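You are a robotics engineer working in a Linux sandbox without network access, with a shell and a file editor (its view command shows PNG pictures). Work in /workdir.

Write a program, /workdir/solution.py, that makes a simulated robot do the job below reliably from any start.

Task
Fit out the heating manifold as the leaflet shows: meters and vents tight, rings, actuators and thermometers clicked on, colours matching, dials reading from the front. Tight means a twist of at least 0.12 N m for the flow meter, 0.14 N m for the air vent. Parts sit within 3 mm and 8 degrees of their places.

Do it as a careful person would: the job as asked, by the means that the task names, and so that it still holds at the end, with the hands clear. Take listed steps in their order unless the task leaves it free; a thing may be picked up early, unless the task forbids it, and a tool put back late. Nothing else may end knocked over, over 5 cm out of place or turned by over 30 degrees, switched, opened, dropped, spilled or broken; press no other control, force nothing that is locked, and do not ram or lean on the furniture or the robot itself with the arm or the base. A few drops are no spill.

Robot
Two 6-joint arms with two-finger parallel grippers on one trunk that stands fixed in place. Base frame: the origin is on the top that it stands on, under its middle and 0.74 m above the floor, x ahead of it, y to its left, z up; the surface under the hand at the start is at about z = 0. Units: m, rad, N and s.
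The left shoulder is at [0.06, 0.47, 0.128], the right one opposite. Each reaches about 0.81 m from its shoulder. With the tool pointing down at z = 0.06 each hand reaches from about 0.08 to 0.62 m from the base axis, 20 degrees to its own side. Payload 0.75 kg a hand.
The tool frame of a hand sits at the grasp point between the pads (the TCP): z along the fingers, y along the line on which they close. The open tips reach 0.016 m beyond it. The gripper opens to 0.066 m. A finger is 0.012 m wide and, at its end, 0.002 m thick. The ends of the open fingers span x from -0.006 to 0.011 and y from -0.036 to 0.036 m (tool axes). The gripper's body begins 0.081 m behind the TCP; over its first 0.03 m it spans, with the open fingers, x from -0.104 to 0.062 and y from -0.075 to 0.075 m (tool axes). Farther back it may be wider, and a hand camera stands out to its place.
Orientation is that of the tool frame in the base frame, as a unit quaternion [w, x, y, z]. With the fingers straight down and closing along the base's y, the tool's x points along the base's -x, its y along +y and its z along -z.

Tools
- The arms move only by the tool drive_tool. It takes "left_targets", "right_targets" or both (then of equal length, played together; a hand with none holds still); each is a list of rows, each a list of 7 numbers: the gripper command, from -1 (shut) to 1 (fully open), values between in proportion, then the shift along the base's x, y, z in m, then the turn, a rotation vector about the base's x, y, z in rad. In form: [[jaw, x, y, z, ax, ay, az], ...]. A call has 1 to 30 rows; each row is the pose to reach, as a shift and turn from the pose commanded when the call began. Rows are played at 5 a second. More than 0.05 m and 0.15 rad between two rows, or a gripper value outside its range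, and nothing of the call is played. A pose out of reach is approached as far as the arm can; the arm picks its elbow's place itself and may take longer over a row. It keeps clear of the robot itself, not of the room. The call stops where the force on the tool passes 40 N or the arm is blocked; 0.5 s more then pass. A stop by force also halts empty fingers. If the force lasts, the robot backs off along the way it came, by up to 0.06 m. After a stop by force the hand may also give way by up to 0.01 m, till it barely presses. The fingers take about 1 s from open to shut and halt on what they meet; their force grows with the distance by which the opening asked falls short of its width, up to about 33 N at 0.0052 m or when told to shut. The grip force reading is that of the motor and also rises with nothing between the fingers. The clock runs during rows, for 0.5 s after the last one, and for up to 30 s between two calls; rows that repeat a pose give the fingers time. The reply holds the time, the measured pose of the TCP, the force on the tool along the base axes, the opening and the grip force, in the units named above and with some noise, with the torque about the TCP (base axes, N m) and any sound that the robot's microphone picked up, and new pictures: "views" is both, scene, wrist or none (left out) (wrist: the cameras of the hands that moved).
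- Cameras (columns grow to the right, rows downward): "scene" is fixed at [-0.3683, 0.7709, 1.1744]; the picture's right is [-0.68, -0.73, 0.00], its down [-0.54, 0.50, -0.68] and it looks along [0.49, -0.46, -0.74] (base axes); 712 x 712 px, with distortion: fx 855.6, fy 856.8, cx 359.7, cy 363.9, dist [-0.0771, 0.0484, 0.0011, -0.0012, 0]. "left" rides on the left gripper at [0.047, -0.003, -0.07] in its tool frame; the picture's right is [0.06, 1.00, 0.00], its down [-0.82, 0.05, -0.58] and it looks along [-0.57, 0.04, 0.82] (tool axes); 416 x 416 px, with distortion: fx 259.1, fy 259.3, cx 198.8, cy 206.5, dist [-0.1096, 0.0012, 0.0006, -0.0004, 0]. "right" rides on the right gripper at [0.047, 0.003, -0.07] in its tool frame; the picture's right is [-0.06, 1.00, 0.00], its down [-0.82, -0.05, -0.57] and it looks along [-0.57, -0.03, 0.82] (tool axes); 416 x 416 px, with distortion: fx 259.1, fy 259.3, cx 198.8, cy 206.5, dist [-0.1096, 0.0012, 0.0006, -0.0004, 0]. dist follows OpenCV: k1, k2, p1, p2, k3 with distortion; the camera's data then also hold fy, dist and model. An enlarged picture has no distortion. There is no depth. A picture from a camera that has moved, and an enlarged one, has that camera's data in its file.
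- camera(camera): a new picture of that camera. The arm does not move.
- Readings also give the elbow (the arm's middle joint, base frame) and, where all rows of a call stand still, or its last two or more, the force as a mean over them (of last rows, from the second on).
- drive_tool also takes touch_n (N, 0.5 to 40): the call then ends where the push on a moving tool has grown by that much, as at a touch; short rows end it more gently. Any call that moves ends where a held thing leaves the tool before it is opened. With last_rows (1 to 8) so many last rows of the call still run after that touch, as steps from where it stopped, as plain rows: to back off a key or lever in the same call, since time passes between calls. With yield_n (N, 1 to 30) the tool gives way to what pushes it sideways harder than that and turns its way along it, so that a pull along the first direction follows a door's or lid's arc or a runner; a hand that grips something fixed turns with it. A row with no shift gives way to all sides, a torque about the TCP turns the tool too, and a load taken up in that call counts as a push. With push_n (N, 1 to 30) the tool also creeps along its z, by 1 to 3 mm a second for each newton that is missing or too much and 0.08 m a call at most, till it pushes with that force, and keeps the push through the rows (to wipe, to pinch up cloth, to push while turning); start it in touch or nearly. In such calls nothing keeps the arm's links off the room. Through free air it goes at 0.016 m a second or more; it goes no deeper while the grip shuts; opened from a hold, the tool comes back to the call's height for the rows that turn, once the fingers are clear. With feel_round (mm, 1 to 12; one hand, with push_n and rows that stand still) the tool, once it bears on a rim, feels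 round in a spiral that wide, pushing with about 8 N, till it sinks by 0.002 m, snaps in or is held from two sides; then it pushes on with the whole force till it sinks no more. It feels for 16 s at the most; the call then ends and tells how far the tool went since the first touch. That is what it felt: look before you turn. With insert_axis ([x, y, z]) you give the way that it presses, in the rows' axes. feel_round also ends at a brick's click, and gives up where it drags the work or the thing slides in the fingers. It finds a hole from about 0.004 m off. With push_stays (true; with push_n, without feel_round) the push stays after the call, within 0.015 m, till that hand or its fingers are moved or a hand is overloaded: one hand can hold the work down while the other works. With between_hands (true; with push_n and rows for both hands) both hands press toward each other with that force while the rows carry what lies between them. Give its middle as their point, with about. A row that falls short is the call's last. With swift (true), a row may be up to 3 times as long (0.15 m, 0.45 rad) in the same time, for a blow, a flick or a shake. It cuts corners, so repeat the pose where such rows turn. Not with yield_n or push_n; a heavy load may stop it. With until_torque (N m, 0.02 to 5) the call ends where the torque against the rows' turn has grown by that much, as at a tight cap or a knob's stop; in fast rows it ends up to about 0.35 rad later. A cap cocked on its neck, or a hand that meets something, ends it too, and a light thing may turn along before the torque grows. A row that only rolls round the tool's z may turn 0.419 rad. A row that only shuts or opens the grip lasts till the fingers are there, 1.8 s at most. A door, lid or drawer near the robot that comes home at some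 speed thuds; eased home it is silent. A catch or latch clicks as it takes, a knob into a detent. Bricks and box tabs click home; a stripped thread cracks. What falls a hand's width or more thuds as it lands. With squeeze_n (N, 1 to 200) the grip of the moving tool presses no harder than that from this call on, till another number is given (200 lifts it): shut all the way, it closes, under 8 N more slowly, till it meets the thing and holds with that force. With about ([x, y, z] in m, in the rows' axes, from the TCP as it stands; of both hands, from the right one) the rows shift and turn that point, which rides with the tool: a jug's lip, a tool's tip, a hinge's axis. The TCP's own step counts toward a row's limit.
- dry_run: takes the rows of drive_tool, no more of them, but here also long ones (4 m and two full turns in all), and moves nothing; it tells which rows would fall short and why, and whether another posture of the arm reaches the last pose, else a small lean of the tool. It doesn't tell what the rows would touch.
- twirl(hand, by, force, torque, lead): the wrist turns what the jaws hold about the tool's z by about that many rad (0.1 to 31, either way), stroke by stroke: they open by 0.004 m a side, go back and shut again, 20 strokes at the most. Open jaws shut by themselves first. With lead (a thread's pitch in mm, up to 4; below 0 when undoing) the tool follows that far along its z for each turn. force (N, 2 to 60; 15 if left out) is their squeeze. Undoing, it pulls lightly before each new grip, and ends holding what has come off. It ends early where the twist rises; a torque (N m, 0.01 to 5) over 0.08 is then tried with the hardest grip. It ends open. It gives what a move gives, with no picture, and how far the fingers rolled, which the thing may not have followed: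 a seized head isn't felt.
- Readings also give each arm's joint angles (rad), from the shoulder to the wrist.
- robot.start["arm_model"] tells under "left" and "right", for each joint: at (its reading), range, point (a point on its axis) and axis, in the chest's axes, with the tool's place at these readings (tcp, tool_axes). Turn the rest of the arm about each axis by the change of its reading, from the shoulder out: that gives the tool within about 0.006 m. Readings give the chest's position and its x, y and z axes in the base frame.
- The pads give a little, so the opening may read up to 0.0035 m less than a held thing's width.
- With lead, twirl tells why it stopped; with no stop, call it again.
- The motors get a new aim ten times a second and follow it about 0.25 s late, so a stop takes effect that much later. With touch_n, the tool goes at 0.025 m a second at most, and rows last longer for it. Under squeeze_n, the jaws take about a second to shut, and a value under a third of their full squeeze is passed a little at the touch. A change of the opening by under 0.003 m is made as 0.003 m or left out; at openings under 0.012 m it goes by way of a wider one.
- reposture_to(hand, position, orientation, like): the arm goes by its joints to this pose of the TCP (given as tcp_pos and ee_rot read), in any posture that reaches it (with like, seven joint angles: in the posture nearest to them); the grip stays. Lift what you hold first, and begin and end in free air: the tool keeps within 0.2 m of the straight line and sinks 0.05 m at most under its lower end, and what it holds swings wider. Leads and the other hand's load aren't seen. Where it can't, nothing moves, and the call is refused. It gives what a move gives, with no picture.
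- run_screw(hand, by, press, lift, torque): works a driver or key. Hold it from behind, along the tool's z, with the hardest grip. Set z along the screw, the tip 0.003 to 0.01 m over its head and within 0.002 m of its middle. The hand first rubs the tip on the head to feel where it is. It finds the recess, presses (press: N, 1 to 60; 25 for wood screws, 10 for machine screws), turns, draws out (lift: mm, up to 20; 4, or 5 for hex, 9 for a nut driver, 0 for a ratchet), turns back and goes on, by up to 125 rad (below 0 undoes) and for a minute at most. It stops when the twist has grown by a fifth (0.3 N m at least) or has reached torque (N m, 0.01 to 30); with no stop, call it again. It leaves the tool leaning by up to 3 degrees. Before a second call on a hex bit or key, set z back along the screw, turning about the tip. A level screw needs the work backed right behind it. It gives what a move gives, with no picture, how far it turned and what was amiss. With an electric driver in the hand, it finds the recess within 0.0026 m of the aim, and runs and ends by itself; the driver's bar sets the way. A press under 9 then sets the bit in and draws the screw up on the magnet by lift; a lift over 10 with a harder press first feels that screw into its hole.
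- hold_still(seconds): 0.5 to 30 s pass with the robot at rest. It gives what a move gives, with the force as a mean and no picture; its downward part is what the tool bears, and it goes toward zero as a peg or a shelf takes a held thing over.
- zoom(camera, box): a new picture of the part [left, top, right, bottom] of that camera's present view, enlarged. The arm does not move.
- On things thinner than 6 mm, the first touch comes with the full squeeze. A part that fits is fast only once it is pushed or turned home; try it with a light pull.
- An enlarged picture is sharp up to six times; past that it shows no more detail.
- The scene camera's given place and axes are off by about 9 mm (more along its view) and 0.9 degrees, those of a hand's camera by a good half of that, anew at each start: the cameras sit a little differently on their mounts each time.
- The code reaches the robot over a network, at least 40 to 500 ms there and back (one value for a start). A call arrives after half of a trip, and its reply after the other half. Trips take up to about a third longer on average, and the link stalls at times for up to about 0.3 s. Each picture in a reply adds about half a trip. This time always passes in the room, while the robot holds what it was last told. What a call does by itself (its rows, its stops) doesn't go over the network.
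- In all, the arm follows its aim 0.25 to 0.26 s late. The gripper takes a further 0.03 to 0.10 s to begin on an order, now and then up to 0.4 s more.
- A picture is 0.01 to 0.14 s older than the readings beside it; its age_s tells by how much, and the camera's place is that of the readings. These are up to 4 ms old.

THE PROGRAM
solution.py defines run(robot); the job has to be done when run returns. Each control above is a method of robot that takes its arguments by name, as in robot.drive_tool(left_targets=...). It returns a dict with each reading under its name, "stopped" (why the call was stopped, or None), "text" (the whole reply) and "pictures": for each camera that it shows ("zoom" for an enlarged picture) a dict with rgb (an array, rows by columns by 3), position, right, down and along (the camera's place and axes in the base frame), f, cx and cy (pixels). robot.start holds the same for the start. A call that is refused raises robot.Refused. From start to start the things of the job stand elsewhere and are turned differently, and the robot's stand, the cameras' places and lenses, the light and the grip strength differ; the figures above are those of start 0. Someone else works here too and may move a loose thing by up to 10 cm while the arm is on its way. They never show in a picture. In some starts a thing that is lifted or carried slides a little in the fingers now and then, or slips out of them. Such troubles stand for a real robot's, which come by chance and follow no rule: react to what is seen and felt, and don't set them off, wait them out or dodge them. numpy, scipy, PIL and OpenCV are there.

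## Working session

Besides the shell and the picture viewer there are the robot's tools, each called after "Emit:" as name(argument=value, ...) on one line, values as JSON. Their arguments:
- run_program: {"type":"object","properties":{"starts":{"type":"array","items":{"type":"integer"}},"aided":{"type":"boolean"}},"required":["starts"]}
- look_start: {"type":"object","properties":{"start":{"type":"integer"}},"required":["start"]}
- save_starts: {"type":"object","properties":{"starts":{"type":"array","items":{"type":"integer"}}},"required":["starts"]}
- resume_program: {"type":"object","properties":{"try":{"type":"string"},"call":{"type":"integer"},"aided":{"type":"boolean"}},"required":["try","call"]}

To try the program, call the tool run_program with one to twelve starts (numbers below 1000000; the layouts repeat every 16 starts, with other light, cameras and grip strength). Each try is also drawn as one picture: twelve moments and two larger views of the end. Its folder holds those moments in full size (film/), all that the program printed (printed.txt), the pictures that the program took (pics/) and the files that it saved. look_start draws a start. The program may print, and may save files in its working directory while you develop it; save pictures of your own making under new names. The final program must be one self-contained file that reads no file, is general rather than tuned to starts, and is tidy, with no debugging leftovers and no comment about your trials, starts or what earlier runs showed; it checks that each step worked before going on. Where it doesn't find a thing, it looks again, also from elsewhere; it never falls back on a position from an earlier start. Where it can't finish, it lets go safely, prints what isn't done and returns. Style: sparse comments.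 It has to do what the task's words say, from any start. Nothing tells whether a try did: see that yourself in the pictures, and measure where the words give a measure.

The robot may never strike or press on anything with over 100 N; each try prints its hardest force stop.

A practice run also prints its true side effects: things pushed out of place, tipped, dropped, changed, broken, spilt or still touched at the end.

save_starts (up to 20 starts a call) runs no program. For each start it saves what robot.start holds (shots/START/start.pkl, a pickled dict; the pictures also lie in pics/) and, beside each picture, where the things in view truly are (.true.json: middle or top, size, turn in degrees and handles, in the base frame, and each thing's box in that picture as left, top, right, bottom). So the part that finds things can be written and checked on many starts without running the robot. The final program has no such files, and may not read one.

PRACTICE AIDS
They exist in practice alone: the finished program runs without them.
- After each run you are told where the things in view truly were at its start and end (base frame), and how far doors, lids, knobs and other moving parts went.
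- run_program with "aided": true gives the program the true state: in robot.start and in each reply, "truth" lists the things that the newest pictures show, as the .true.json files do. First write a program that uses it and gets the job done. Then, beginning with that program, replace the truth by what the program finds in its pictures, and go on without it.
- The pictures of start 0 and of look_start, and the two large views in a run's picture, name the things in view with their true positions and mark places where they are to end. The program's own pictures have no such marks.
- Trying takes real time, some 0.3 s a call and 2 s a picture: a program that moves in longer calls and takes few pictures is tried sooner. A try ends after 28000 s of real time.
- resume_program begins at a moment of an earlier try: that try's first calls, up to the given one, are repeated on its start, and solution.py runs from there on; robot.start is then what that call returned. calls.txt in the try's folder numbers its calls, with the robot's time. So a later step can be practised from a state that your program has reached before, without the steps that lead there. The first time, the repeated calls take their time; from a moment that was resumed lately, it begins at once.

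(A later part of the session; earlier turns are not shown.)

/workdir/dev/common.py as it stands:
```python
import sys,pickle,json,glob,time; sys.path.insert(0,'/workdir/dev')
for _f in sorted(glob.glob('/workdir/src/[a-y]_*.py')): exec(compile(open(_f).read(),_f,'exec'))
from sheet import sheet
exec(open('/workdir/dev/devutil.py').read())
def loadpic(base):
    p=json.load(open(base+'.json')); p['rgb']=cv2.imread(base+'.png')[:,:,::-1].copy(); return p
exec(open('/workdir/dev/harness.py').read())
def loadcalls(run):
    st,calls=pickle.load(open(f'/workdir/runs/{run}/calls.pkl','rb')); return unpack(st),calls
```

```bash
cd /workdir && sed -n 1,260p src/f_plan.py
```

```text
# ---------------------------------------------------------------- planning

YAWS = np.arange(24) * np.pi / 12
TILTS = (0, 0.2, -0.2, 0.45, -0.45, 0.7, -0.7, 0.87)
BANKS = (0, 0.3, -0.3, 0.55, -0.55)
PLAY, TURNING_PLAY = 12 * MM, 9 * MM
MARGINS = np.interp(hand_skin(0)[:, 2], [-0.081, TIP], [0.02, 0.005])
NOWHERE = (np.inf, None)
# The cost of setting a thing down on the way.
DETOUR = 10


def cheapest(options):
    return min(options, key=lambda option: option[0], default=NOWHERE)


def slant(hold):
    """The angle between the fingers and the axis of what they hold; 0 for a grip from its top."""
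    return float(np.arctan2(hold.axis[0], -hold.axis[2]))


class Room:
    """The obstacles of one moment, without the thing that is being handled."""

    def __init__(self, world, but=None):
        bodies = [(EASEL_BULK if solids is EASEL else solids, pose) for solids, pose in world.bodies([but])]
        bodies += world.robot
        self.shunned = world.shunned
        self.solids = [(solid, pose.inv()) for solids, pose in bodies for solid in solids]
        corners = [pose(solid.corners) for solids, pose in bodies for solid in solids]
        self.low, self.high = (np.array([limit(c, 0) for c in corners]) for limit in (np.min, np.max))

    def shares(self, points, margins):
        """For the table and each obstacle near by, the smallest share of a margin that the points leave."""
        margins = np.broadcast_to(margins, len(points))
        shares = [np.min(points[:, 2] / margins)]
        low, high = points.min(0) - margins.max(), points.max(0) + margins.max()
        for k in np.flatnonzero(np.all((self.low < high) & (self.high > low), 1)):
            solid, inverse = self.solids[k]
            near = points[:, 2] - margins < self.high[k, 2]
            if near.any():
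                shares.append(np.min(solid.distance(inverse(points[near])) / margins[near]))
        return np.minimum(shares, 1)

    def space(self, points):
        return np.min([solid.distance(inverse(points)) for solid, inverse in self.solids], 0)

    def cost(self, arm, tool, opening):
        """How awkward a pose of the hand is; infinite if it is out of reach or collides."""
        q, slack = arm.joints_for(tool, 0)
        if slack < 0.006 or not arm.allows(q):
            return np.inf
        shares = self.shares(tool(hand_skin(opening)), MARGINS)
        if shares.min() < 0.15 or arm.cramp(tool) > 0.015:
            return np.inf
        apart = np.array([norm(tool.minus(other) / np.repeat([0.04, 0.6], 3)) for other in self.shunned])
        failures = np.sum(2 * np.exp(-apart ** 2) + 4 * (apart < 0.25))
        posture = 0.2 * q[3] ** 2 + 2 * max(0.6 - q[4], 0) + 0.06 * q[5] ** 2 + 20 * max(0.025 - slack, 0)
        leaning = 3 * (1 + tool.axis[2]) + 4 * abs(tool.R[2, 1])
        crowding = 200 * max(arm.cramp(tool) + 0.015, 0) + 1.5 * DETOUR * arm.passes_trunk(tool)
        return 3 * np.sum((1 - shares) ** 2) + posture + leaning + crowding + failures


def grasps(thing, arm):
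    """Poses of the hand that take a thing across its diameter; round a lying one the hand may bank."""
    kind, pose = thing.kind, thing.pose
    floor = max(pose(kind.corners)[:, 2].min(), -0.7 * MM) + 2 * MM
    tips = np.array([(x * MM, side * (kind.width + PLAY) / 2, TIP) for x in (-1.5, 8.7) for side in (-1, 1)])
    yaws = YAWS[np.abs(np.cos(YAWS) * pose.axis[1] - np.sin(YAWS) * pose.axis[0]) < 0.135]
    for yaw, tilt, bank in itertools.product(yaws, TILTS, BANKS if abs(pose.axis[2]) < 0.9 else [0]):
        tool = hand_pose(pose(EZ * (kind.grip + 5 * MM)), yaw, tilt)
        across = tool.R[:, 1]
        tool = tool.moved(0, swing(across, across - (across @ pose.axis) * pose.axis)).moved(0, pose.axis * bank)
        angle = abs(slant(tool.inv() * pose))
        tool.p -= tool.R @ (2.5 * MM, 0, TIP - (5 + 3 * np.sin(angle)) * MM)
        if angle < 1.2:
            tool.p += pose.axis * max(kind.grip - (pose.inv() * tool)(tips)[:, 2].min(), 0)
        tool.p += tool.axis * np.clip((floor - tool(tips)[:, 2].min()) / tool.axis[2], -4.5 * MM, 0)
        if thing.upright:
            # Close to the arm's foot the fingertips only just span the thing's axis.
            out = np.cross(across, EZ) * np.sign(np.cross(across, EZ) @ (tool.p - arm.shoulder))
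            tool.p += out * max(min(arm.cramp(tool) + 0.015, np.max((pose.p - tool(tips)) @ out) - 3 * MM), 0)
        yield tool


class Plan:
    """Finds the next move that brings a thing nearer to a site: onto it, upright within reach, or onto its side."""

    def __init__(self, world, arms, thing, site):
        self.arms, self.thing, self.kind, self.site = arms, thing, thing.kind, site
        self.room = Room(world, thing)
        self.middle, self.trunk = world.manifold.p, world.robot[0][1].p
        self.opening = self.kind.width + PLAY
        self.known = {}

    def remembered(self, method, arm, hold):
        yaw = round(heading(hold.inv().R[:, 1]) / 0.1) if self.kind.dial else 0
        key = method.__name__, arm.name, round(slant(hold) / 0.05), yaw
            self.known[key] = method(arm, hold)

    def turned(self, hold, tilt):
        """The orientations in which a held thing can be let go with its axis at this tilt."""
        carried = Pose(R=DOWN) * hold
        turn = swing(carried.axis, [np.copysign(np.sin(tilt), carried.axis[0]), 0, np.cos(tilt)])
        return [rot(EZ * yaw) @ rot(turn) @ carried.R for yaw in YAWS] if norm(turn) < 1.15 else []

    def onto_site(self, arm, hold):
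        """Cost and pose of the hand where it lets go of the thing on its site."""
        kind, p = self.kind, self.site.pose.p
        if abs(slant(hold)) > (0.8 if kind.dial else 0.3):
            return NOWHERE
        options = []
        for R in [self.site.pose.R] * kind.dial + self.turned(hold, 0):
            tool = Pose([*p[:2], kind.entered if kind.threaded else kind.seat], R) * hold.inv()
            if arm.reaches(Pose([*p[:2], kind.rim + 3 * MM], R) * hold.inv(), 0.003):
                blind = 1 + tool.R[:, 0] @ unit((self.middle - p) * (1, 1, 0))
                askew = abs(self.site.askew(tool * hold))
                cost = self.room.cost(arm, tool, self.opening) + 0.25 * blind + 6 * (askew > 0.01) + askew
                options.append((cost, tool))
        return cheapest(options)

    def spots(self, arms):
        """Free places on the table that suit these arms, the best first."""
        grid = np.stack(np.meshgrid(np.arange(0.1, 0.5, 0.02), np.arange(-0.56, 0.57, 0.02), 0), -1).reshape(-1, 3)
        space = np.minimum(self.room.space(grid + 0.002 * EZ), self.room.space(grid + 0.05 * EZ)) - self.kind.radius
        cost = np.linalg.norm(grid - self.thing.pose.p * (1, 1, 0), axis=1) - 30 * np.minimum(space, 0.06)
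        cost += 12 * np.maximum(0.2 - np.linalg.norm(grid - self.trunk, axis=1), 0)
        for arm in arms:
            reach = np.linalg.norm((grid - arm.shoulder)[:, :2], axis=1)
            cost += 12 * np.maximum(np.abs(reach - 0.36) - 0.08, 0) + 100 * (reach > 0.58)
        for stop in self.site.stops:
            cost += np.linalg.norm((grid - stop)[:, :2], axis=1) < 0.03
        cost[space < 0.008] = np.inf
        spots = []
        while len(spots) < 4 and cost.min() < 50:
            spots.append(grid[cost.argmin()])
            cost[np.linalg.norm(grid - spots[-1], axis=1) < 0.035] = np.inf
        return spots

    def onward(self, spot):
        """The cost of going on to the site from an upright stand."""
        if tuple(spot) not in self.known:
            self.known[tuple(spot)] = self.best(Thing(self.kind, Pose(spot)), self.onto_site)[0]
        return self.known[tuple(spot)]

    def righting(self, spot, R):
        """The cost of taking the thing from its side steeply enough to stand it up."""
        key = *spot, round(heading(R[:, 2]), 1)
            thing = Thing(self.kind, Pose(spot + EZ * self.kind.resting(R), R))
            self.known[key] = min(self.room.cost(arm, tool, self.opening)
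                                  for arm in self.arms for tool in grasps(thing, arm)
                                  if abs(slant(tool.inv() * thing.pose)) < 0.9 and abs(tool.R[2, 1]) < 0.1)

    def setting(self, arm, hold, spot, R):
        tool = Pose(spot + EZ * self.kind.resting(R), R) * hold.inv()
        return self.room.cost(arm, tool, self.opening), tool

    def onto_table(self, arm, hold):
        """Cost and pose of the hand where it lets go of the thing on the way; a flat one may drop the last bit."""
        kind, angle = self.kind, abs(slant(hold))
        finisher = min(self.arms, key=lambda arm: norm(arm.shoulder - self.site.pose.p))
        tilt = min(angle, 0.8) * (angle > 0.5 and kind.height < kind.width / 2)
        stands = self.turned(hold, tilt) if kind.tilts[0] == 0 else []
        for detours, arms, limit in ((1, {arm, finisher}, DETOUR), (1.5, {arm, finisher}, np.inf), (2, {arm}, None)):
            for spot in self.spots(arms):
                cost, tool = cheapest(self.setting(arm, hold, spot, R) for R in stands)
                if cost < np.inf and (limit is None or self.onward(spot) < limit):
                    return detours * DETOUR + cost + 4 * tilt, tool
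        options = []
        for spot, R in itertools.product(self.spots({arm}), self.turned(hold, kind.side) or self.turned(hold, 1.57)):
            cost, tool = self.setting(arm, hold, spot, R)
            if cost < np.inf:
                options.append((3 * DETOUR + cost + self.righting(spot, R), tool))
        return cheapest(options)

    def anywhere(self, arm, hold):
        """A pose in which the thing, however it hangs from the upright hand, is just above a free spot."""
        options = []
        for spot, yaw in itertools.product(self.spots({arm}), YAWS):
            tool = hand_pose(spot, yaw)
            tool.p[2] = max(self.kind.resting((tool * hold).R) - (tool.R @ hold.p)[2], TIP + 0.003)
            options.append((self.room.cost(arm, tool, self.opening), tool))
        return cheapest(options)

    def shove(self, whole_room):
        """Cost, arm, pose and way with which shut fingers push a lying thing lengthways to where it can be taken."""
        thing, kind, options = self.thing, self.kind, []
        rolled = kind.height > kind.width and abs(thing.pose.axis[2]) < 0.3
        for length in (0.04, -0.04, 0.08, -0.08) * bool(rolled):
            way = length * unit(thing.pose.axis * (1, 1, 0))
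            swept = np.concatenate([thing.pose(kind.corners) + way * k / 4 for k in range(1, 5)])
            freed = Thing(kind, thing.pose.moved(way))
            taking = min(self.room.cost(arm, tool, self.opening) for arm in self.arms for tool in grasps(freed, arm))
            if taking == np.inf or self.room.space(swept).min() < -0.003:
                continue
            behind = thing.middle - unit(way) * (kind.height / 2 + 0.012)
            way += unit(way) * 0.008
            for arm, yaw, tilt, high in itertools.product(self.arms, YAWS, TILTS, (-0.15, 0.25)):
                tool = hand_pose(behind + EZ * high * kind.width, yaw, tilt) * Pose(-EZ * TIP)
                pushing = whole_room.cost(arm, tool, 0) + self.room.cost(arm, tool.moved(way), 0) + 10 * high
                options += [(taking + pushing, arm, tool, way)] * bool(pushing < np.inf)
        options.sort(key=lambda option: option[0])
        return next((option for option in options[:30] if option[1].permits(option[2], 0)), NOWHERE)

    def best(self, thing, destination):
        """Cost, arm and grasp with which a thing gets to a destination most easily."""
        options = []
        for arm in self.arms:
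            if norm((thing.middle - arm.shoulder)[:2]) < 0.72:
                options += [(self.room.cost(arm, tool, self.opening), arm, tool) for tool in grasps(thing, arm)]
        best = np.inf, None, None
        for cost, arm, tool in sorted(options, key=lambda option: option[0]):
            if cost + DETOUR * (destination == self.onto_table) >= best[0]:
                break
            cost += self.remembered(destination, arm, tool.inv() * thing.pose)[0]
            if cost < best[0] and arm.permits(tool, self.opening):
                best = cost, arm, tool
        return best


def site_grasp(arm, site, angle):
    """The grasp from above of the thing on a site, with the hand turned by an angle against its arm."""
    p = np.r_[site.pose.p[:2], max(site.thing.pose.p[2], site.kind.seat) + site.kind.grip + 2 * MM + TIP]
    return hand_pose(p, heading(p - arm.shoulder) + angle)


def rolls(world, arm, site):
    """The widest range of the last joint through which an arm can turn the thing on a site."""
    room, angles = Room(world, site.thing), np.linspace(2.7, -2.7, 19)
    seated = EZ * min(site.kind.seat - site.thing.pose.p[2], 0) * site.kind.threaded
    free = [room.cost(arm, site_grasp(arm, site, angle).moved(seated), site.kind.width + TURNING_PLAY) < np.inf
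            for angle in angles]
    runs, count = ndimage.label(free)
    return max((angles[runs == k + 1] for k in range(count)), key=len, default=[])


def route(world, arm, goal, opening, margin=0.022):
    """Corners of a way to the goal that is no higher and no more roundabout than it has to be."""
    room, start, rng = Room(world, arm.held), arm.pose, np.random.default_rng(0)
    outline = hand_skin(opening)
    if arm.held:
        outline = np.r_[outline, arm.hold(arm.held.kind.corners)]

    def raised(pose, height, reach=1.0, scatter=0.0):
        out = (pose.p - arm.shoulder + rng.normal(size=3) * scatter) * (1, 1, 0)
        p = arm.shoulder + unit(out) * np.clip(norm(out), 0.22 * (scatter > 0), reach)
        return Pose([*p[:2], pose.p[2] + max(height - pose(outline)[:, 2].min(), 0)], pose.R)

    heights = [0.0] * (norm((goal.p - start.p)[:2]) < 0.03) + [0.08, 0.11, 0.15, 0.19, 0.23]
    plain = itertools.product(heights, (1.0, 0.4, 0.3), [0])
    roundabout = itertools.product((0.15, 0.19), (0.55, 0.4), [0.1] * 50)
    best = 0.1, None
    for height, reach, scatter in itertools.chain(plain, roundabout):
        if best[0] >= (0.4 if scatter else 1):
```

```bash
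cd /workdir && cat /tmp/t.py; echo ------; cat /tmp/t2.py; echo ------; cat dev/t_gap.py; cat build.py; ls exp
```

```text
__name__='x'; exec(open('/workdir/dev/t_gap.py').read())
job=ck('066_start9020','blue thermometer'); w=job.world; site=w.sites[-1]
for tilt in (52,90,180):
    th=place(job,site.kind,(-100,300),0.5,np.radians(tilt)); c=job.choose(site); print(tilt,c[0],c[0]<np.inf and hdesc(c[1],c[2]))
------
__name__='x'; exec(open('/workdir/dev/t_gap.py').read())
job=ck('066_start9020','blue thermometer'); w=job.world; site=w.sites[-1]
th=place(job,site.kind,(-100,300),0.5,np.pi); plan=Plan(w,job.arms,th,site); a=job.arms[0]
g=[(plan.room.cost(a,t,plan.opening),t) for t in grasps(th,a)]
print(len(g),sum(c<np.inf for c,_ in g))
for tilt in TILTS:
    G=[(c,t) for c,t in g if abs(abs(slant(t.inv()*th.pose))-(np.pi-abs(tilt)))<0.02]
    c,t=cheapest(G); hold=t.inv()*th.pose
    print(tilt,len(G),round(c,1),mm(t.p),'lowest',mm(t(hand_skin(plan.opening))[:,2].min()),len(plan.turned(hold,site.kind.side)),len(plan.turned(hold,1.57)),plan.onto_table(a,hold)[0])
------
exec(open('/workdir/dev/common.py').read())
import re
def ck(run,name):
    for l in open(f'/workdir/runs/{run}/log.txt'):
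        if '=====' in l and name in l: return load(f"/workdir/runs/{run}/ck_{int(l[1:].split()[0])}.pkl")
Arm.permits=lambda *a: True
def place(job,kind,p,yaw,tilt,level=0):
    w=job.world; th=w.loose(kind)[0]; R=w.manifold.R@rot(EZ*yaw)@rot(EY*tilt)
    mid=w.manifold(np.r_[p,0]*MM); th.pose=Pose(mid-R[:,2]*kind.height/2,R); th.pose.p[2]=kind.resting(R,level); return th
if __name__=='__main__':
    job=ck('066_start9020','orange actuator'); w=job.world; site=[s for s in w.sites if 'orange actuator' in s.name][0]
    print('easel',mm(w.manifold.inv()(w.easel.p)),w.easel.yaw-w.manifold.yaw)
    for yaw in (-98,-90,-82):
        th=place(job,site.kind,(93.5,-149),np.radians(yaw),np.pi/2)
        plan=Plan(w,job.arms,th,site); t=time.time()
        g=sorted((plan.room.cost(a,tool,plan.opening),hdesc(a,tool)) for a in job.arms for tool in grasps(th,a))
        print(yaw,'space',mm(plan.room.space(th.pose(th.kind.corners)).min()),g[0],'choose',job.choose(site)[0],'shove',plan.shove(Room(w))[0],time.time()-t)
        for L in (0.04,0.08):
            way=L*unit(th.pose.axis*(1,1,0)); swept=np.concatenate([th.pose(th.kind.corners)+way*k/4 for k in range(1,5)])
            print('   swept',mm(plan.room.space(swept).min()))
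#!/usr/bin/env python
"""build.py [exp/foo.py] : dev build;  build.py --final : plain concatenation"""
import sys,glob
src=''.join(open(f).read() for f in sorted(glob.glob('/workdir/src/[a-z]_*.py')))
if '--final' not in sys.argv:
    src+='\n\n'+open('/workdir/dev/sheet.py').read().split("if __name__")[0]+open('/workdir/dev/devutil.py').read()+'\n'+open('/workdir/dev/harness.py').read()
    for f in sys.argv[1:]: src+='\n\n'+open(f).read()
compile(src,'solution.py','exec')
open('/workdir/solution.py','w').write(src); print(len(src.splitlines()),'lines')
all.py
all2.py
collar1.py
collar2.py
collars.py
corner.py
drop.py
e1.py
e10.py
e11.py
e12.py
e2.py
e3.py
e4.py
e5.py
e6.py
e7.py
e8.py
e9.py
f1.py
f2.py
first.py
foot.py
g1.py
glare.py
graze.py
h1.py
h2.py
lib1.py
p1.py
p2.py
r1.py
vents.py
```

```bash
cd /workdir && cat exp/drop.py; echo -----; cat exp/corner.py; echo -----; cat dev/harness.py; echo ----; sed -n 1,140p src/c_models.py
```

```text
def drops(job):
    rng=np.random.default_rng(int(job.arms[0].reading.p[0]*1e6)); S={'due':False}
    fit,travel,play=Job.fit,Job.travel,Arm.play
    def fit2(self,site):
        if site.name in S: return
        S[site.name]=1; S['due']=rng.random()<0.5; return fit(self,site)
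    def travel2(self,arm,goal,opening=None):
        S['cut']=bool(arm.held and S['due'])
        try: return travel(self,arm,goal,opening)
        finally: S['cut']=False
    def play2(self,aims,jaw=None,bearing=False):
        if not (S.get('cut') and self.held): return play(self,aims,jaw,bearing)
        S['cut']=S['due']=False
        k=max(2,int(len(aims)*rng.uniform(0,1)**1.5*0.9)); play(self,aims[:k])
        log('DROP',tdesc(Thing(self.held.kind,self.pose*self.hold)),k,len(aims))
        self.grip(self.width+0.012); self.grip(0); raise Mishap('test drop')
    Job.fit,Job.travel,Arm.play=fit2,travel2,play2
    job.run()
def run(robot): devrun(robot,drops)
-----
def corner(job):
    job.prepare(); w=job.world; rng=np.random.default_rng(int(job.arms[0].reading.p[0]*1e6))
    def get(site,upright):
        site.mishaps,w.shunned,w.letdowns=0,[],[]
        for k in range(14):
            a=job.active
            if a.held and (not upright or abs(slant(a.hold))<0.5): return True
            site.mishaps+=not (job.attempt(job.deliver,site,True) if a.held else job.attempt(job.fetch,site))
            if site.mishaps>5: break
        return bool(job.active.held)
    def topple(site):
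        a=job.active; t=a.held; room=Room(w,t); k=t.kind
        for _ in range(20000):
            p=a.shoulder*(1,1,0)+rot(EZ*rng.uniform(-1.7,1.7))@(rng.uniform(0.12,0.45),0,0.003)
            s=room.space(np.array([p,p+EX*0.001,p+EY*0.001]))
            if not k.width/2-0.004<s[0]<k.width/2+0.003 or p[0]>w.manifold.p[0]+0.04 or p[0]<0.1: continue
            along=unit([-(s[2]-s[0]),s[1]-s[0],0])*rng.choice([-1,1])
            for z in (0.004,0.012,0.02):
                for yaw in (0,np.pi):
                    tool=hand_pose(p,heading(along)+yaw,0.8*(1 if yaw else -1)); R=(tool*a.hold).R
                    tool=Pose(np.r_[(p-along*k.height*0.3)[:2],k.resting(R)+z],R)*a.hold.inv()
                    if room.cost(a,tool,k.width+PLAY)<8 and room.space((tool*a.hold)(k.corners)).min()>0.001 and a.permits(tool,k.width+PLAY):
                        job.travel(a,tool.moved(EZ*0.03)); a.follow([tool],0.01); log('DROP',tdesc(Thing(k,a.pose*a.hold)))
                        a.grip(k.width+PLAY); a.grip(k.width+PLAY); t.pose=a.pose*a.hold; w.lose(t); a.held=None
                        a.follow([a.pose.moved(EZ*0.06)],0.015); return
        raise Mishap('no corner')
    sites=[s for s in w.sites if 'actuator' in s.name]; sites=sites[:3]+[w.sites[0],w.sites[4]]
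    for site in sites:
        if get(site,True) and job.attempt(topple,site):
            others=[t for t in w.loose(site.kind)]; loose=World.loose
            World.loose=lambda w,kind: [x for x in loose(w,kind) if x not in others]
            ok=get(site,False); World.loose=loose
            log('done' if ok else 'NOT DONE',site.name); SUMMARY.append('ok' if ok else 'FAIL')
        for k in range(3):
            if job.active.held: job.attempt(job.deliver,site,True)
    job.attempt(job.park,job.active)
def run(robot): devrun(robot,corner)
-----
import os, sys, io, traceback, functools
class Rec:
    """Records every call; keeps pictures as png."""
    def __init__(s,robot,n0=0):
        s._r=robot; s.start=robot.start; s.Refused=robot.Refused; s.n=n0; s.calls=[]; s.t=robot.start.get('t',0); s.truth=robot.start.get('truth'); s.npic=0
    def __getattr__(s,name):
        if name.startswith('_'): raise AttributeError(name)
        def call(**kw):
            s.n+=1
            try: r=getattr(s._r,name)(**kw)
            except s.Refused as e:
                s.calls.append((s.n,name,kw,('refused',str(e)))); log('REFUSED',name,e); raise
            s.t=r.get('t',s.t)
            if r.get('truth'): s.truth=r['truth']
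            s.calls.append((s.n,name,kw,{k:v for k,v in r.items() if k not in('pictures','arm_model')})); s.last=r
            for p in (r.get('pictures') or {}).values(): p['call']=s.n; s.npic+=1
            if r.get('stopped'): log('STOPPED:',r['stopped'])
            if r.get('heard'): log('HEARD',r['heard'])
            return r
        return call
REC=None; SUMMARY=[]; T0=time.time(); LOGF=None
def log(*a):
    line=(f'[{REC.n} {REC.t:.0f}s] ' if REC else '')+' '.join(str(x) for x in a)
    if LOGF: LOGF.write(line+'\n'); LOGF.flush()
    else: print(line)
def pack(r):
    r=dict(r)
    if r.get('pictures'):
        r['pictures']={k:{**p,'rgb':cv2.imencode('.png',np.asarray(p['rgb']),[cv2.IMWRITE_PNG_COMPRESSION,1])[1]} for k,p in r['pictures'].items()}
    return r
def unpack(r):
    r=dict(r)
    if r.get('pictures'): r['pictures']={k:{**p,'rgb':cv2.imdecode(p['rgb'],1)} for k,p in r['pictures'].items()}
    return r
def _consts():
    c={'kind:'+k.name:k for k in KINDS}
    c.update({n:globals()[n] for n in ('TRAY','EASEL','TRUNK','ARM_BASE')}); c.update({f'finger{s}':f for s,f in FINGERS.items()}); return c
class _P(pickle.Pickler):
    def __init__(s,h): super().__init__(h); s.ids={id(v):k for k,v in _consts().items()}
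    def persistent_id(s,o):
        if isinstance(o,Rec) or type(o).__name__=='Replay': return 'robot'
        if isinstance(o,type) and globals().get(o.__name__) is o: return 'class:'+o.__name__
        return s.ids.get(id(o))
def dump(o,f):
    with open(f,'wb') as h: _P(h).dump(o)
def load(f,robot=None):
    c=_consts()
    class _U(pickle.Unpickler):
        def persistent_load(s,i): return robot if i=='robot' else c[i] if i in c else globals()[i[6:]]
    return _U(open(f,'rb')).load()
def _vget(s):
    d={k:v for k,v in s.__dict__.items() if k not in('image','tones','smooth','rgb','blocked')}
    d['png']=cv2.imencode('.png',s.rgb,[cv2.IMWRITE_PNG_COMPRESSION,3])[1]; return d
def _vset(s,d):
    s.__dict__.update(d)
    if 'png' in d:
        s.rgb=cv2.imdecode(s.__dict__.pop('png'),1); s.image=s.rgb.astype(np.float32); s.blocked=np.zeros(s.rgb.shape[:2],bool)
        s.smooth=cv2.GaussianBlur(s.image,(0,0),0.7); s.casts=d.get('casts') or [np.zeros(3)]
View.__getstate__=_vget; View.__setstate__=_vset
_vinit=View.__init__
def _v2(s,p): _vinit(s,p); s.call=p.get('call',0)
View.__init__=_v2
def P6(d): return np.round(d*U,1)
def mm(p): return np.round(np.asarray(p)*1000,1)
def wrapm(cls,name,before=None,after=None):
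    f=getattr(cls,name) if isinstance(cls,type) else cls[name]
    @functools.wraps(f)
    def g(*a,**k):
        if before: before(*a,**k)
        t=time.process_time(); r=f(*a,**k); CPU[name]=CPU.get(name,0)+time.process_time()-t
        if after: after(r,*a,**k)
        return r
    setattr(cls,name,g) if isinstance(cls,type) else cls.__setitem__(name,g)
CPU={}
def tdesc(t): return f'{t.kind.name}@{mm(t.pose.p)} tilt {np.degrees(np.arccos(np.clip(t.pose.axis[2],-1,1))):.0f}'
def hdesc(a,p): return f'{a.name[0].upper()} {mm(p.p)} yaw {np.degrees(p.yaw-np.pi)%360:.0f} tilt {np.degrees(np.arccos(np.clip(-p.axis[2],-1,1))):.0f} q {a.joints_for(p)[0].round(2)}'
def tru(thing,arm=None):
    T=REC.truth; T=T.get('things') if isinstance(T,dict) else T
    arm=arm or JOB[0].active
    if not T or arm is None: return ''
    key=thing.kind.name.split()[-1]; c=[(arm.base()(t['centre'])-thing.middle,t) for t in T if key in t['name'] and 'centre' in t]
    if not c: return ''
    d,t=min(c,key=lambda x:norm(x[0]))
    return f"TRUE{mm(d)} tilt {t.get('tilt')} z {t['centre'][2]}" if norm(d)<0.3 else ''
JOB=[None]; COUNT=[]
def instrument():
    os.makedirs('v',exist_ok=True)
    def ck(job,site,*a):
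        dump(job,f'ck_{REC.n}.pkl'); log('=====',site.name,f'real {time.time()-T0:.0f}')
    wrapm(Job,'fit',ck,lambda r,job,site: (log('done' if site.done else 'NOT DONE',site.name),site.done or SUMMARY.append('NOT DONE '+site.name)))
    def step(job,f,*a):
        if f.__name__ in('fetch','deliver','fasten'): dump(job,f'ck_{REC.n}.pkl'); log('--',f.__name__)
    wrapm(Job,'attempt',step)
    wrapm(Job,'recover',lambda job,arm: (log('MISHAP','w',mm(arm.width),hdesc(arm,arm.pose)),COUNT.append(1)))
    LAST=[None]; mi=Mishap.__init__
    def m2(s,*a): mi(s,*a); LAST[0]=a
    Mishap.__init__=m2
    wrapm(Job,'choose',None,lambda r,*a: log('choose',tdesc(r[3]),hdesc(r[1],r[2]),'cost %.1f'%r[0]) if r[0]<np.inf else log('nothing to choose'))
    wrapm(Plan,'shove',None,lambda r,p,*a: log('SHOVE',tdesc(p.thing),*((hdesc(r[1],r[2]),mm(r[3]),'cost %.1f'%r[0]) if r[0]<np.inf else ['impossible'])))
    wrapm(Job,'search',lambda job,kinds,*a: log('search',[(k.name,job.world.missing(k)) for k in kinds if job.world.missing(k)]),
          lambda r,job,kinds,*a: log('searched, missing',[(k.name,job.world.missing(k)) for k in kinds if job.world.missing(k)]))
    S={}
    def s0(w,view,hand):
        S['t']=list(w.things); dump((w,view,hand),f'v/{view.call}.pkl')
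    def s1(r,w,view,hand):
        for t in S['t']:
            if t not in w.things: log('   gone',tdesc(t),'view',view.call)
        for t in w.things:
            if t not in S['t']: log('   found',tdesc(t),'view',view.call,f'range {t.range:.2f}')
    wrapm(World,'lose',lambda w,t: log('   lose',tdesc(t)))
    wrapm(World,'survey',s0,s1); wrapm(World,'guesses'); wrapm(globals(),'route'); wrapm(globals(),'lookout'); wrapm(Arm,'way')
    wrapm(World,'find_furniture',None,lambda r,w,v,d: (log('furniture',round(w.easel_proof),[(mm(p.p)[:2],round(p.yaw,2)) for _,p in w.furniture()]),dump(v,'v/scene.pkl')))
    wrapm(World,'read_dial',None,lambda r,*a: log('   dial',r if r is None else round(np.degrees(r),1)))
    wrapm(World,'check_site',lambda w,view,site,hand: dump((w,view,hand,w.sites.index(site)),f'v/{view.call}s.pkl'),lambda r,w,v,site,hand: log('   site',r,site.thing and mm(site.thing.pose.p[2]),FITS[-1],tru(site.thing)))
    def sg0(a,view,*x,**k): S['cam']=a.camera_model(view.q)[0]
    def sg1(r,a,view,*x,**k):
        if not r or len(a.sightings)<9 or norm(view.pose.p-S['cam'].p)>0.001: log('   sight',r,FITS[-1],'cam change',P6(view.pose.minus(S['cam'])),'local',mm(a.local))
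    wrapm(Arm,'sight',sg0,sg1)
    FITS=[]
    wrapm(Fit,'refine',None,lambda r,f,*a,**k: FITS.append(f'{f.count}/{f.share:.2f}') or FITS.__delitem__(slice(0,-5)))
    def h0(job,a,view): S['hold']=a.hold; dump((job.world,view,a),f'v/{view.call}h.pkl')
    wrapm(Job,'check_hold',h0,lambda r,job,a,view: log('   hold',FITS[-2:],'change',P6(a.hold.minus(S['hold'])),'slant',round(np.degrees(slant(a.hold)),1),'w',mm(a.width),tru(a.held,a)))
    def st0(a,*x,**k): S['n']=REC.n
    wrapm(Arm,'settle',st0,lambda r,a,goal,tol,*x: log('   settle',mm(r),'of',mm(tol),'in',REC.n-S['n']))
    def b1(r,a,goal,force=0,**k):
        log('   bear',force,'miss',mm(a.pose.p-goal.p),'F',a.force,('origin z %.1f'%((a.pose*a.hold).p[2]*1000)) if a.held else '')
    wrapm(Arm,'bear',None,b1)
    TW=[]
    wrapm(Arm,'roll',None,lambda r,a,by: TW.append(('%d' if by>.2 else '(%d)')%round(r*100)) if by>0 else None)
    def g1(r,a,o):
        if o==0: log('   shut',mm(a.width))
        elif TW: log('   twists',*TW,'z',mm(a.pose.p[2])); TW.clear()
    wrapm(Arm,'grip',None,g1)
    def pm(r,a,tool,op):
        if REC.calls and REC.calls[-1][1]=='dry_run' and S.get('dry')!=REC.n: S['dry']=REC.n; log('   permits',r,'cramp',mm(a.cramp(tool)),hdesc(a,tool),str(REC.calls[-1][3].get('text'))[:110])
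    wrapm(Arm,'permits',None,pm)
    wrapm(Job,'set_down',lambda job,a,goal: log('   set down',mm(goal.p),hdesc(a,goal*a.hold.inv())))
    wrapm(Job,'insert',lambda job,a,site,goal: log('   insert',mm(goal.p),hdesc(a,goal*a.hold.inv())))
def devrun(robot,main,ck=None):
    global REC,LOGF
    REC=Rec(robot,int(ck.split('_')[-1][:-4]) if ck else 0); LOGF=open('log.txt','w'); instrument()
    globals()['print']=lambda *a,**k: log('PRINT',*a) if not k else __import__('builtins').print(*a,**k)
    try:
        JOB[0]=load(ck,REC) if ck else Job(REC); main(JOB[0])
    except Exception: traceback.print_exc(file=sys.stdout); traceback.print_exc(file=LOGF)
    finally:
        pickle.dump((pack(robot.start),REC.calls),open('calls.pkl','wb'))
        log('cpu',{k:round(v) for k,v in CPU.items()})
        print(f'calls {REC.n} pics {REC.npic} sim {REC.t:.0f}s real {time.time()-T0:.0f}s cpu {time.process_time():.0f}s mishaps {len(COUNT)}',*SUMMARY,file=sys.stdout)
----


# ---------------------------------------------------------------- the things (sizes in mm)

ROW = 42.5
STATIONS = (82.5, 27.5, -27.5, -82.5)
WELL_Y, VENT_Y = 140, -138
PITCH = 2 * MM
ROOMS = ("yellow", "green", "orange", "purple")


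def manifold_solids(rooms=ROOMS):
    """Origin on the table between the bars; x towards the supply bar, y towards the ball valves."""
    solids = [box("plate", -97.5, 77.5, -179.8, 210.2, 0, 4)]
    for y, colour in zip(STATIONS, rooms):
        solids += [
            box(colour, -94.3, -76.6, y - 22.9, y + 22.9, 4, 4.2),
            Lathe("brass", [(12.1, 58), (12.1, 69.3), (11.3, 70.1), (0, 70.1)], (ROW, y)),
            prism("brass", polygon(16.3, 6, (-ROW, y)), 58, 61),
            Lathe("brass", [(12.9, 61), (12.9, 72.3), (11.4, 73.8), (5, 73.8), (5, 78), (1.5, 79),
                            (1.5, 84), (0, 84)], (-ROW, y))]
        solids += [prism("brass", polygon(10.2, 6, (x, y)), 8.5, 25) for x in (-ROW, ROW)]
    for x, colour in ((-ROW, "blue"), (ROW, "red")):
        section = [(x + a * u, 41.5 + b * v) for a in (-1, 1) for b in (-1, 1)
                   for u, v in ((17.5, 14.5), (15.5, 16.5))]
        solids += [
            prism("steel", section, -159, 164, False, (0, 2, 1)),
            Lathe("brass", [(11.4, 58), (11.4, 69.2), (10.6, 70), (0, 70)], (x, VENT_Y)),
            Lathe("brass", [(8.6, 58), (8.6, 81.8), (8, 82.4), (0, 82.4)], (x, WELL_Y)),
            box(colour, x - 19.3, x + 19.3, 181.6, 192.9, 65.5, 70.9),
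            prism("brass", polygon(14.2, 6, (x, 42.3)), -167.7, -159, order=(0, 2, 1)),
            prism("brass", polygon(14.6, 8, (x, 42.3)), 164, 204.8, order=(0, 2, 1))]
        solids += [box("black", x - 19.3, x + 19.3, y - 7, y + 7, 4, 25) for y in (-111.2, 113)]
    return solids


TRAY = [box("tray", -55, 55, -105, 105, 0, 28)]
TRAY_TOP = 28 * MM
SLOTS = [np.array([x, 53 * (k - 1.5), 0]) * MM for x in (-30, 30) for k in range(4)]
EASEL = [prism("plate", [(0, 2), (3, 1), (151, 257), (148, 258)], -213, 213, order=(0, 2, 1)),
         box("plate", 0, 192, -213, 213, 0, 2)]
EASEL_BULK = [prism("black", [(-3, 0), (148, 260), (195, 0)], -215, 215, False, (0, 2, 1))]
TRUNK = [prism("black", polygon(56, 12), 0, 90, False), prism("black", polygon(30, 8), 90, 900, False)]
ARM_BASE = [prism("black", polygon(108, 8, phase=np.pi / 8), 0, 14, False),
            prism("black", polygon(68, 12), 14, 175, False)]


class Kind:
    """A sort of part, upright on its origin.

    grip is the height of the fingertips and width their distance. Its marks are the stuffs by which it is
    spotted, with their heights. stem is how deep it stands in the tray, and tilts are the ways in which
    it can rest on the table. rim, entered and seat are the heights of its origin on the manifold where it
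    meets its place, where it stops sliding in, and where it ends. A push fit is pressed with the fingers
    at the distance press.
    """

    def __init__(self, name, solids, count, marks, tilts, height, grip, width, rim, entered, seat, stem=0, press=0):
        self.name, self.solids, self.count, self.tilts = name, solids, count, np.radians(tilts)
        self.marks = [(STUFF.index(stuff), z * MM) for stuff, z in marks.items()]
        self.height, self.grip, self.width = height * MM, grip * MM, width * MM
        self.rim, self.entered, self.seat = rim * MM, entered * MM, seat * MM
        self.stem, self.press = stem * MM, press * MM
        self.threaded, self.dial = bool(stem and not press), bool(stem and press)
        self.corners = np.concatenate([solid.corners for solid in solids])
        self.radius = np.hypot(self.height, self.width) / 2
        self.side = self.tilts[self.tilts > 0][0]
        self.top = self.corners[np.hypot(*self.corners[:, :2].T) > self.press / 2, 2].max()

    def resting(self, R, level=0.0):
        """The height of its origin when it rests on a level, turned that way."""
        return level - (self.corners @ R[2]).min()


def hoop(outer, inner, bore, radius, low, high):
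    return [Lathe(outer, [(bore, low), (radius, low), (radius, high), (bore, high)]),
            Lathe(inner, [(bore, high), (bore, low)])]


METER = Kind("flow meter", [
    Lathe("bronze", [(0, 0), (7.5, 0), (7.5, 10)]),
    Lathe("black", [(7.5, 10), (12.3, 10), (12.3, 23.8), (7.05, 23.8)]),
    Lathe("glass", [(7.05, 23.8), (7.05, 62), (5, 64), (0, 64)])],
    4, {"black": 19}, (0, 94), height=64, grip=14, width=25, rim=70, entered=66, seat=60, stem=10)
VENT = Kind("air vent", [
    Lathe("bronze", [(0, 0), (7, 0), (7, 10), (11.3, 10), (11.3, 15.4), (13.6, 15.9), (13.9, 49.5), (13.3, 50.5),
                     (4.1, 50.5)]),
    Lathe("black", [(4.1, 50.5), (4.1, 58), (0, 58)])],
    2, {"bronze": 36}, (0, 90), height=58, grip=30, width=28, rim=70, entered=64, seat=60, stem=10)
COLLAR = Kind("lock collar", hoop("red", "wine", 7.8, 12.2, 0.7, 11.5),
              4, {"red": 8}, (0, 90), height=12, grip=3, width=25, rim=124, entered=84, seat=84)
RING = Kind("adapter ring", hoop("grey", "black", 13.7, 17.6, 0.7, 11),
            4, {"grey": 9}, (0, 90), height=12, grip=3, width=35, rim=74, entered=64, seat=62, press=29)
ACTUATORS = {colour: Kind(colour + " actuator", [
    Lathe("white", [(7, 8), (18.5, 8), (18.5, 0), (21, 0), (21, 42)]), Lathe("grey", [(7, 8), (0, 8)]),
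    Lathe(colour, [(21, 42), (21, 46.6), (17.5, 50), (8, 50)]), Lathe("white", [(8, 50), (8, 51.6), (0, 51.6)])],
    1, {colour: 47, "white": 14}, (0, 90, 180), height=52, grip=28, width=42, rim=74, entered=68, seat=66, press=24)
    for colour in ROOMS}
THERMOMETERS = {colour: Kind(colour + " thermometer", [
    Lathe("steel", [(0, 0), (3, 0), (3, 21)]), Lathe("dial", [(17.3, 33.8), (0, 33.8)]),
    Lathe(colour, [(3, 21), (19.4, 21), (19.4, 32.8), (18.4, 33.8), (17.3, 33.8)])],
    1, {colour: 28}, (52, 90, 180), height=34, grip=24, width=39, rim=82.4, entered=74, seat=61.4, stem=21, press=32)
    for colour in ("red", "blue")}
KINDS = [METER, VENT, COLLAR, RING, *ACTUATORS.values(), *THERMOMETERS.values()]


def dial_print():
    """The print on a dial at ten pixels to the mm, with the top of its scale up."""
    def at(radius, degrees):
        return np.round(180 + 10 * radius * (rot(EZ * np.radians(degrees)) @ -EY)[:2]).astype(int)

    face, font = np.zeros((360, 360), np.uint8), cv2.FONT_HERSHEY_SIMPLEX
    for degrees in range(-120, 121, 15):
        cv2.line(face, at(14.3 if degrees % 60 else 13.2, degrees), at(16.3, degrees), 255, 4)
    for text, degrees, size in [(str(40 + d // 3), d, 1.4) for d in range(-120, 121, 60)] + [("'C", 180, 2.2)]:
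        width, height = cv2.getTextSize(text, font, size, 1)[0]
        cv2.putText(face, text, at(9.5, degrees) + (-width // 2, height // 2), font, size, 255, int(3 * size))
    cv2.line(face, at(0, 0), at(15, -60), 255, 7)
    return cv2.GaussianBlur(face.astype(np.float32), (0, 0), 4)


DIAL_PRINT = dial_print()


def finger_solids(side):
    """One finger in the tool's axes, measured from its tip's inner face."""
    tip = [(8.7, 0, 16.9), (-1.5, 0, 16.8), (-27.4, 7.15, -55), (18.5, 6.4, -36), (18.9, 24.5, -36),
           (-20.6, 24.5, -36)]
    knuckle = [(x, y, z) for y in (5, 34) for x, z in ((19, -35), (27, -42), (31, -54), (31, -75), (-30, -75),
                                                        (-29, -55))]
    return [Hull("black", np.array(tip) * (1, side, 1)), Hull("black", np.array(knuckle) * (1, side, 1), False)]


TIP = 16.5 * MM
FINGERS = {side: finger_solids(side) for side in (-1, 1)}
FINGER_SKIN = np.concatenate([skin(solid, spacing * MM) for solid, spacing in zip(
    FINGERS[1] + [box("black", -4, 10.5, 0, 3, 8, 16.5)], (9, 12, 6))])
PALM = [(33, 75, -81), (-33, 75, -81), (-104, 24, -101), (-120, 24, -112), (33, 75, -105), (-33, 75, -105)]
WRIST = PALM[3:] + [(-120, 24, -145), (40, 40, -205), (-40, 40, -205)]
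PALM_SKIN = np.concatenate([skin(Hull("black", np.r_[half, np.multiply(half, (1, -1, 1))]), spacing * MM)
```

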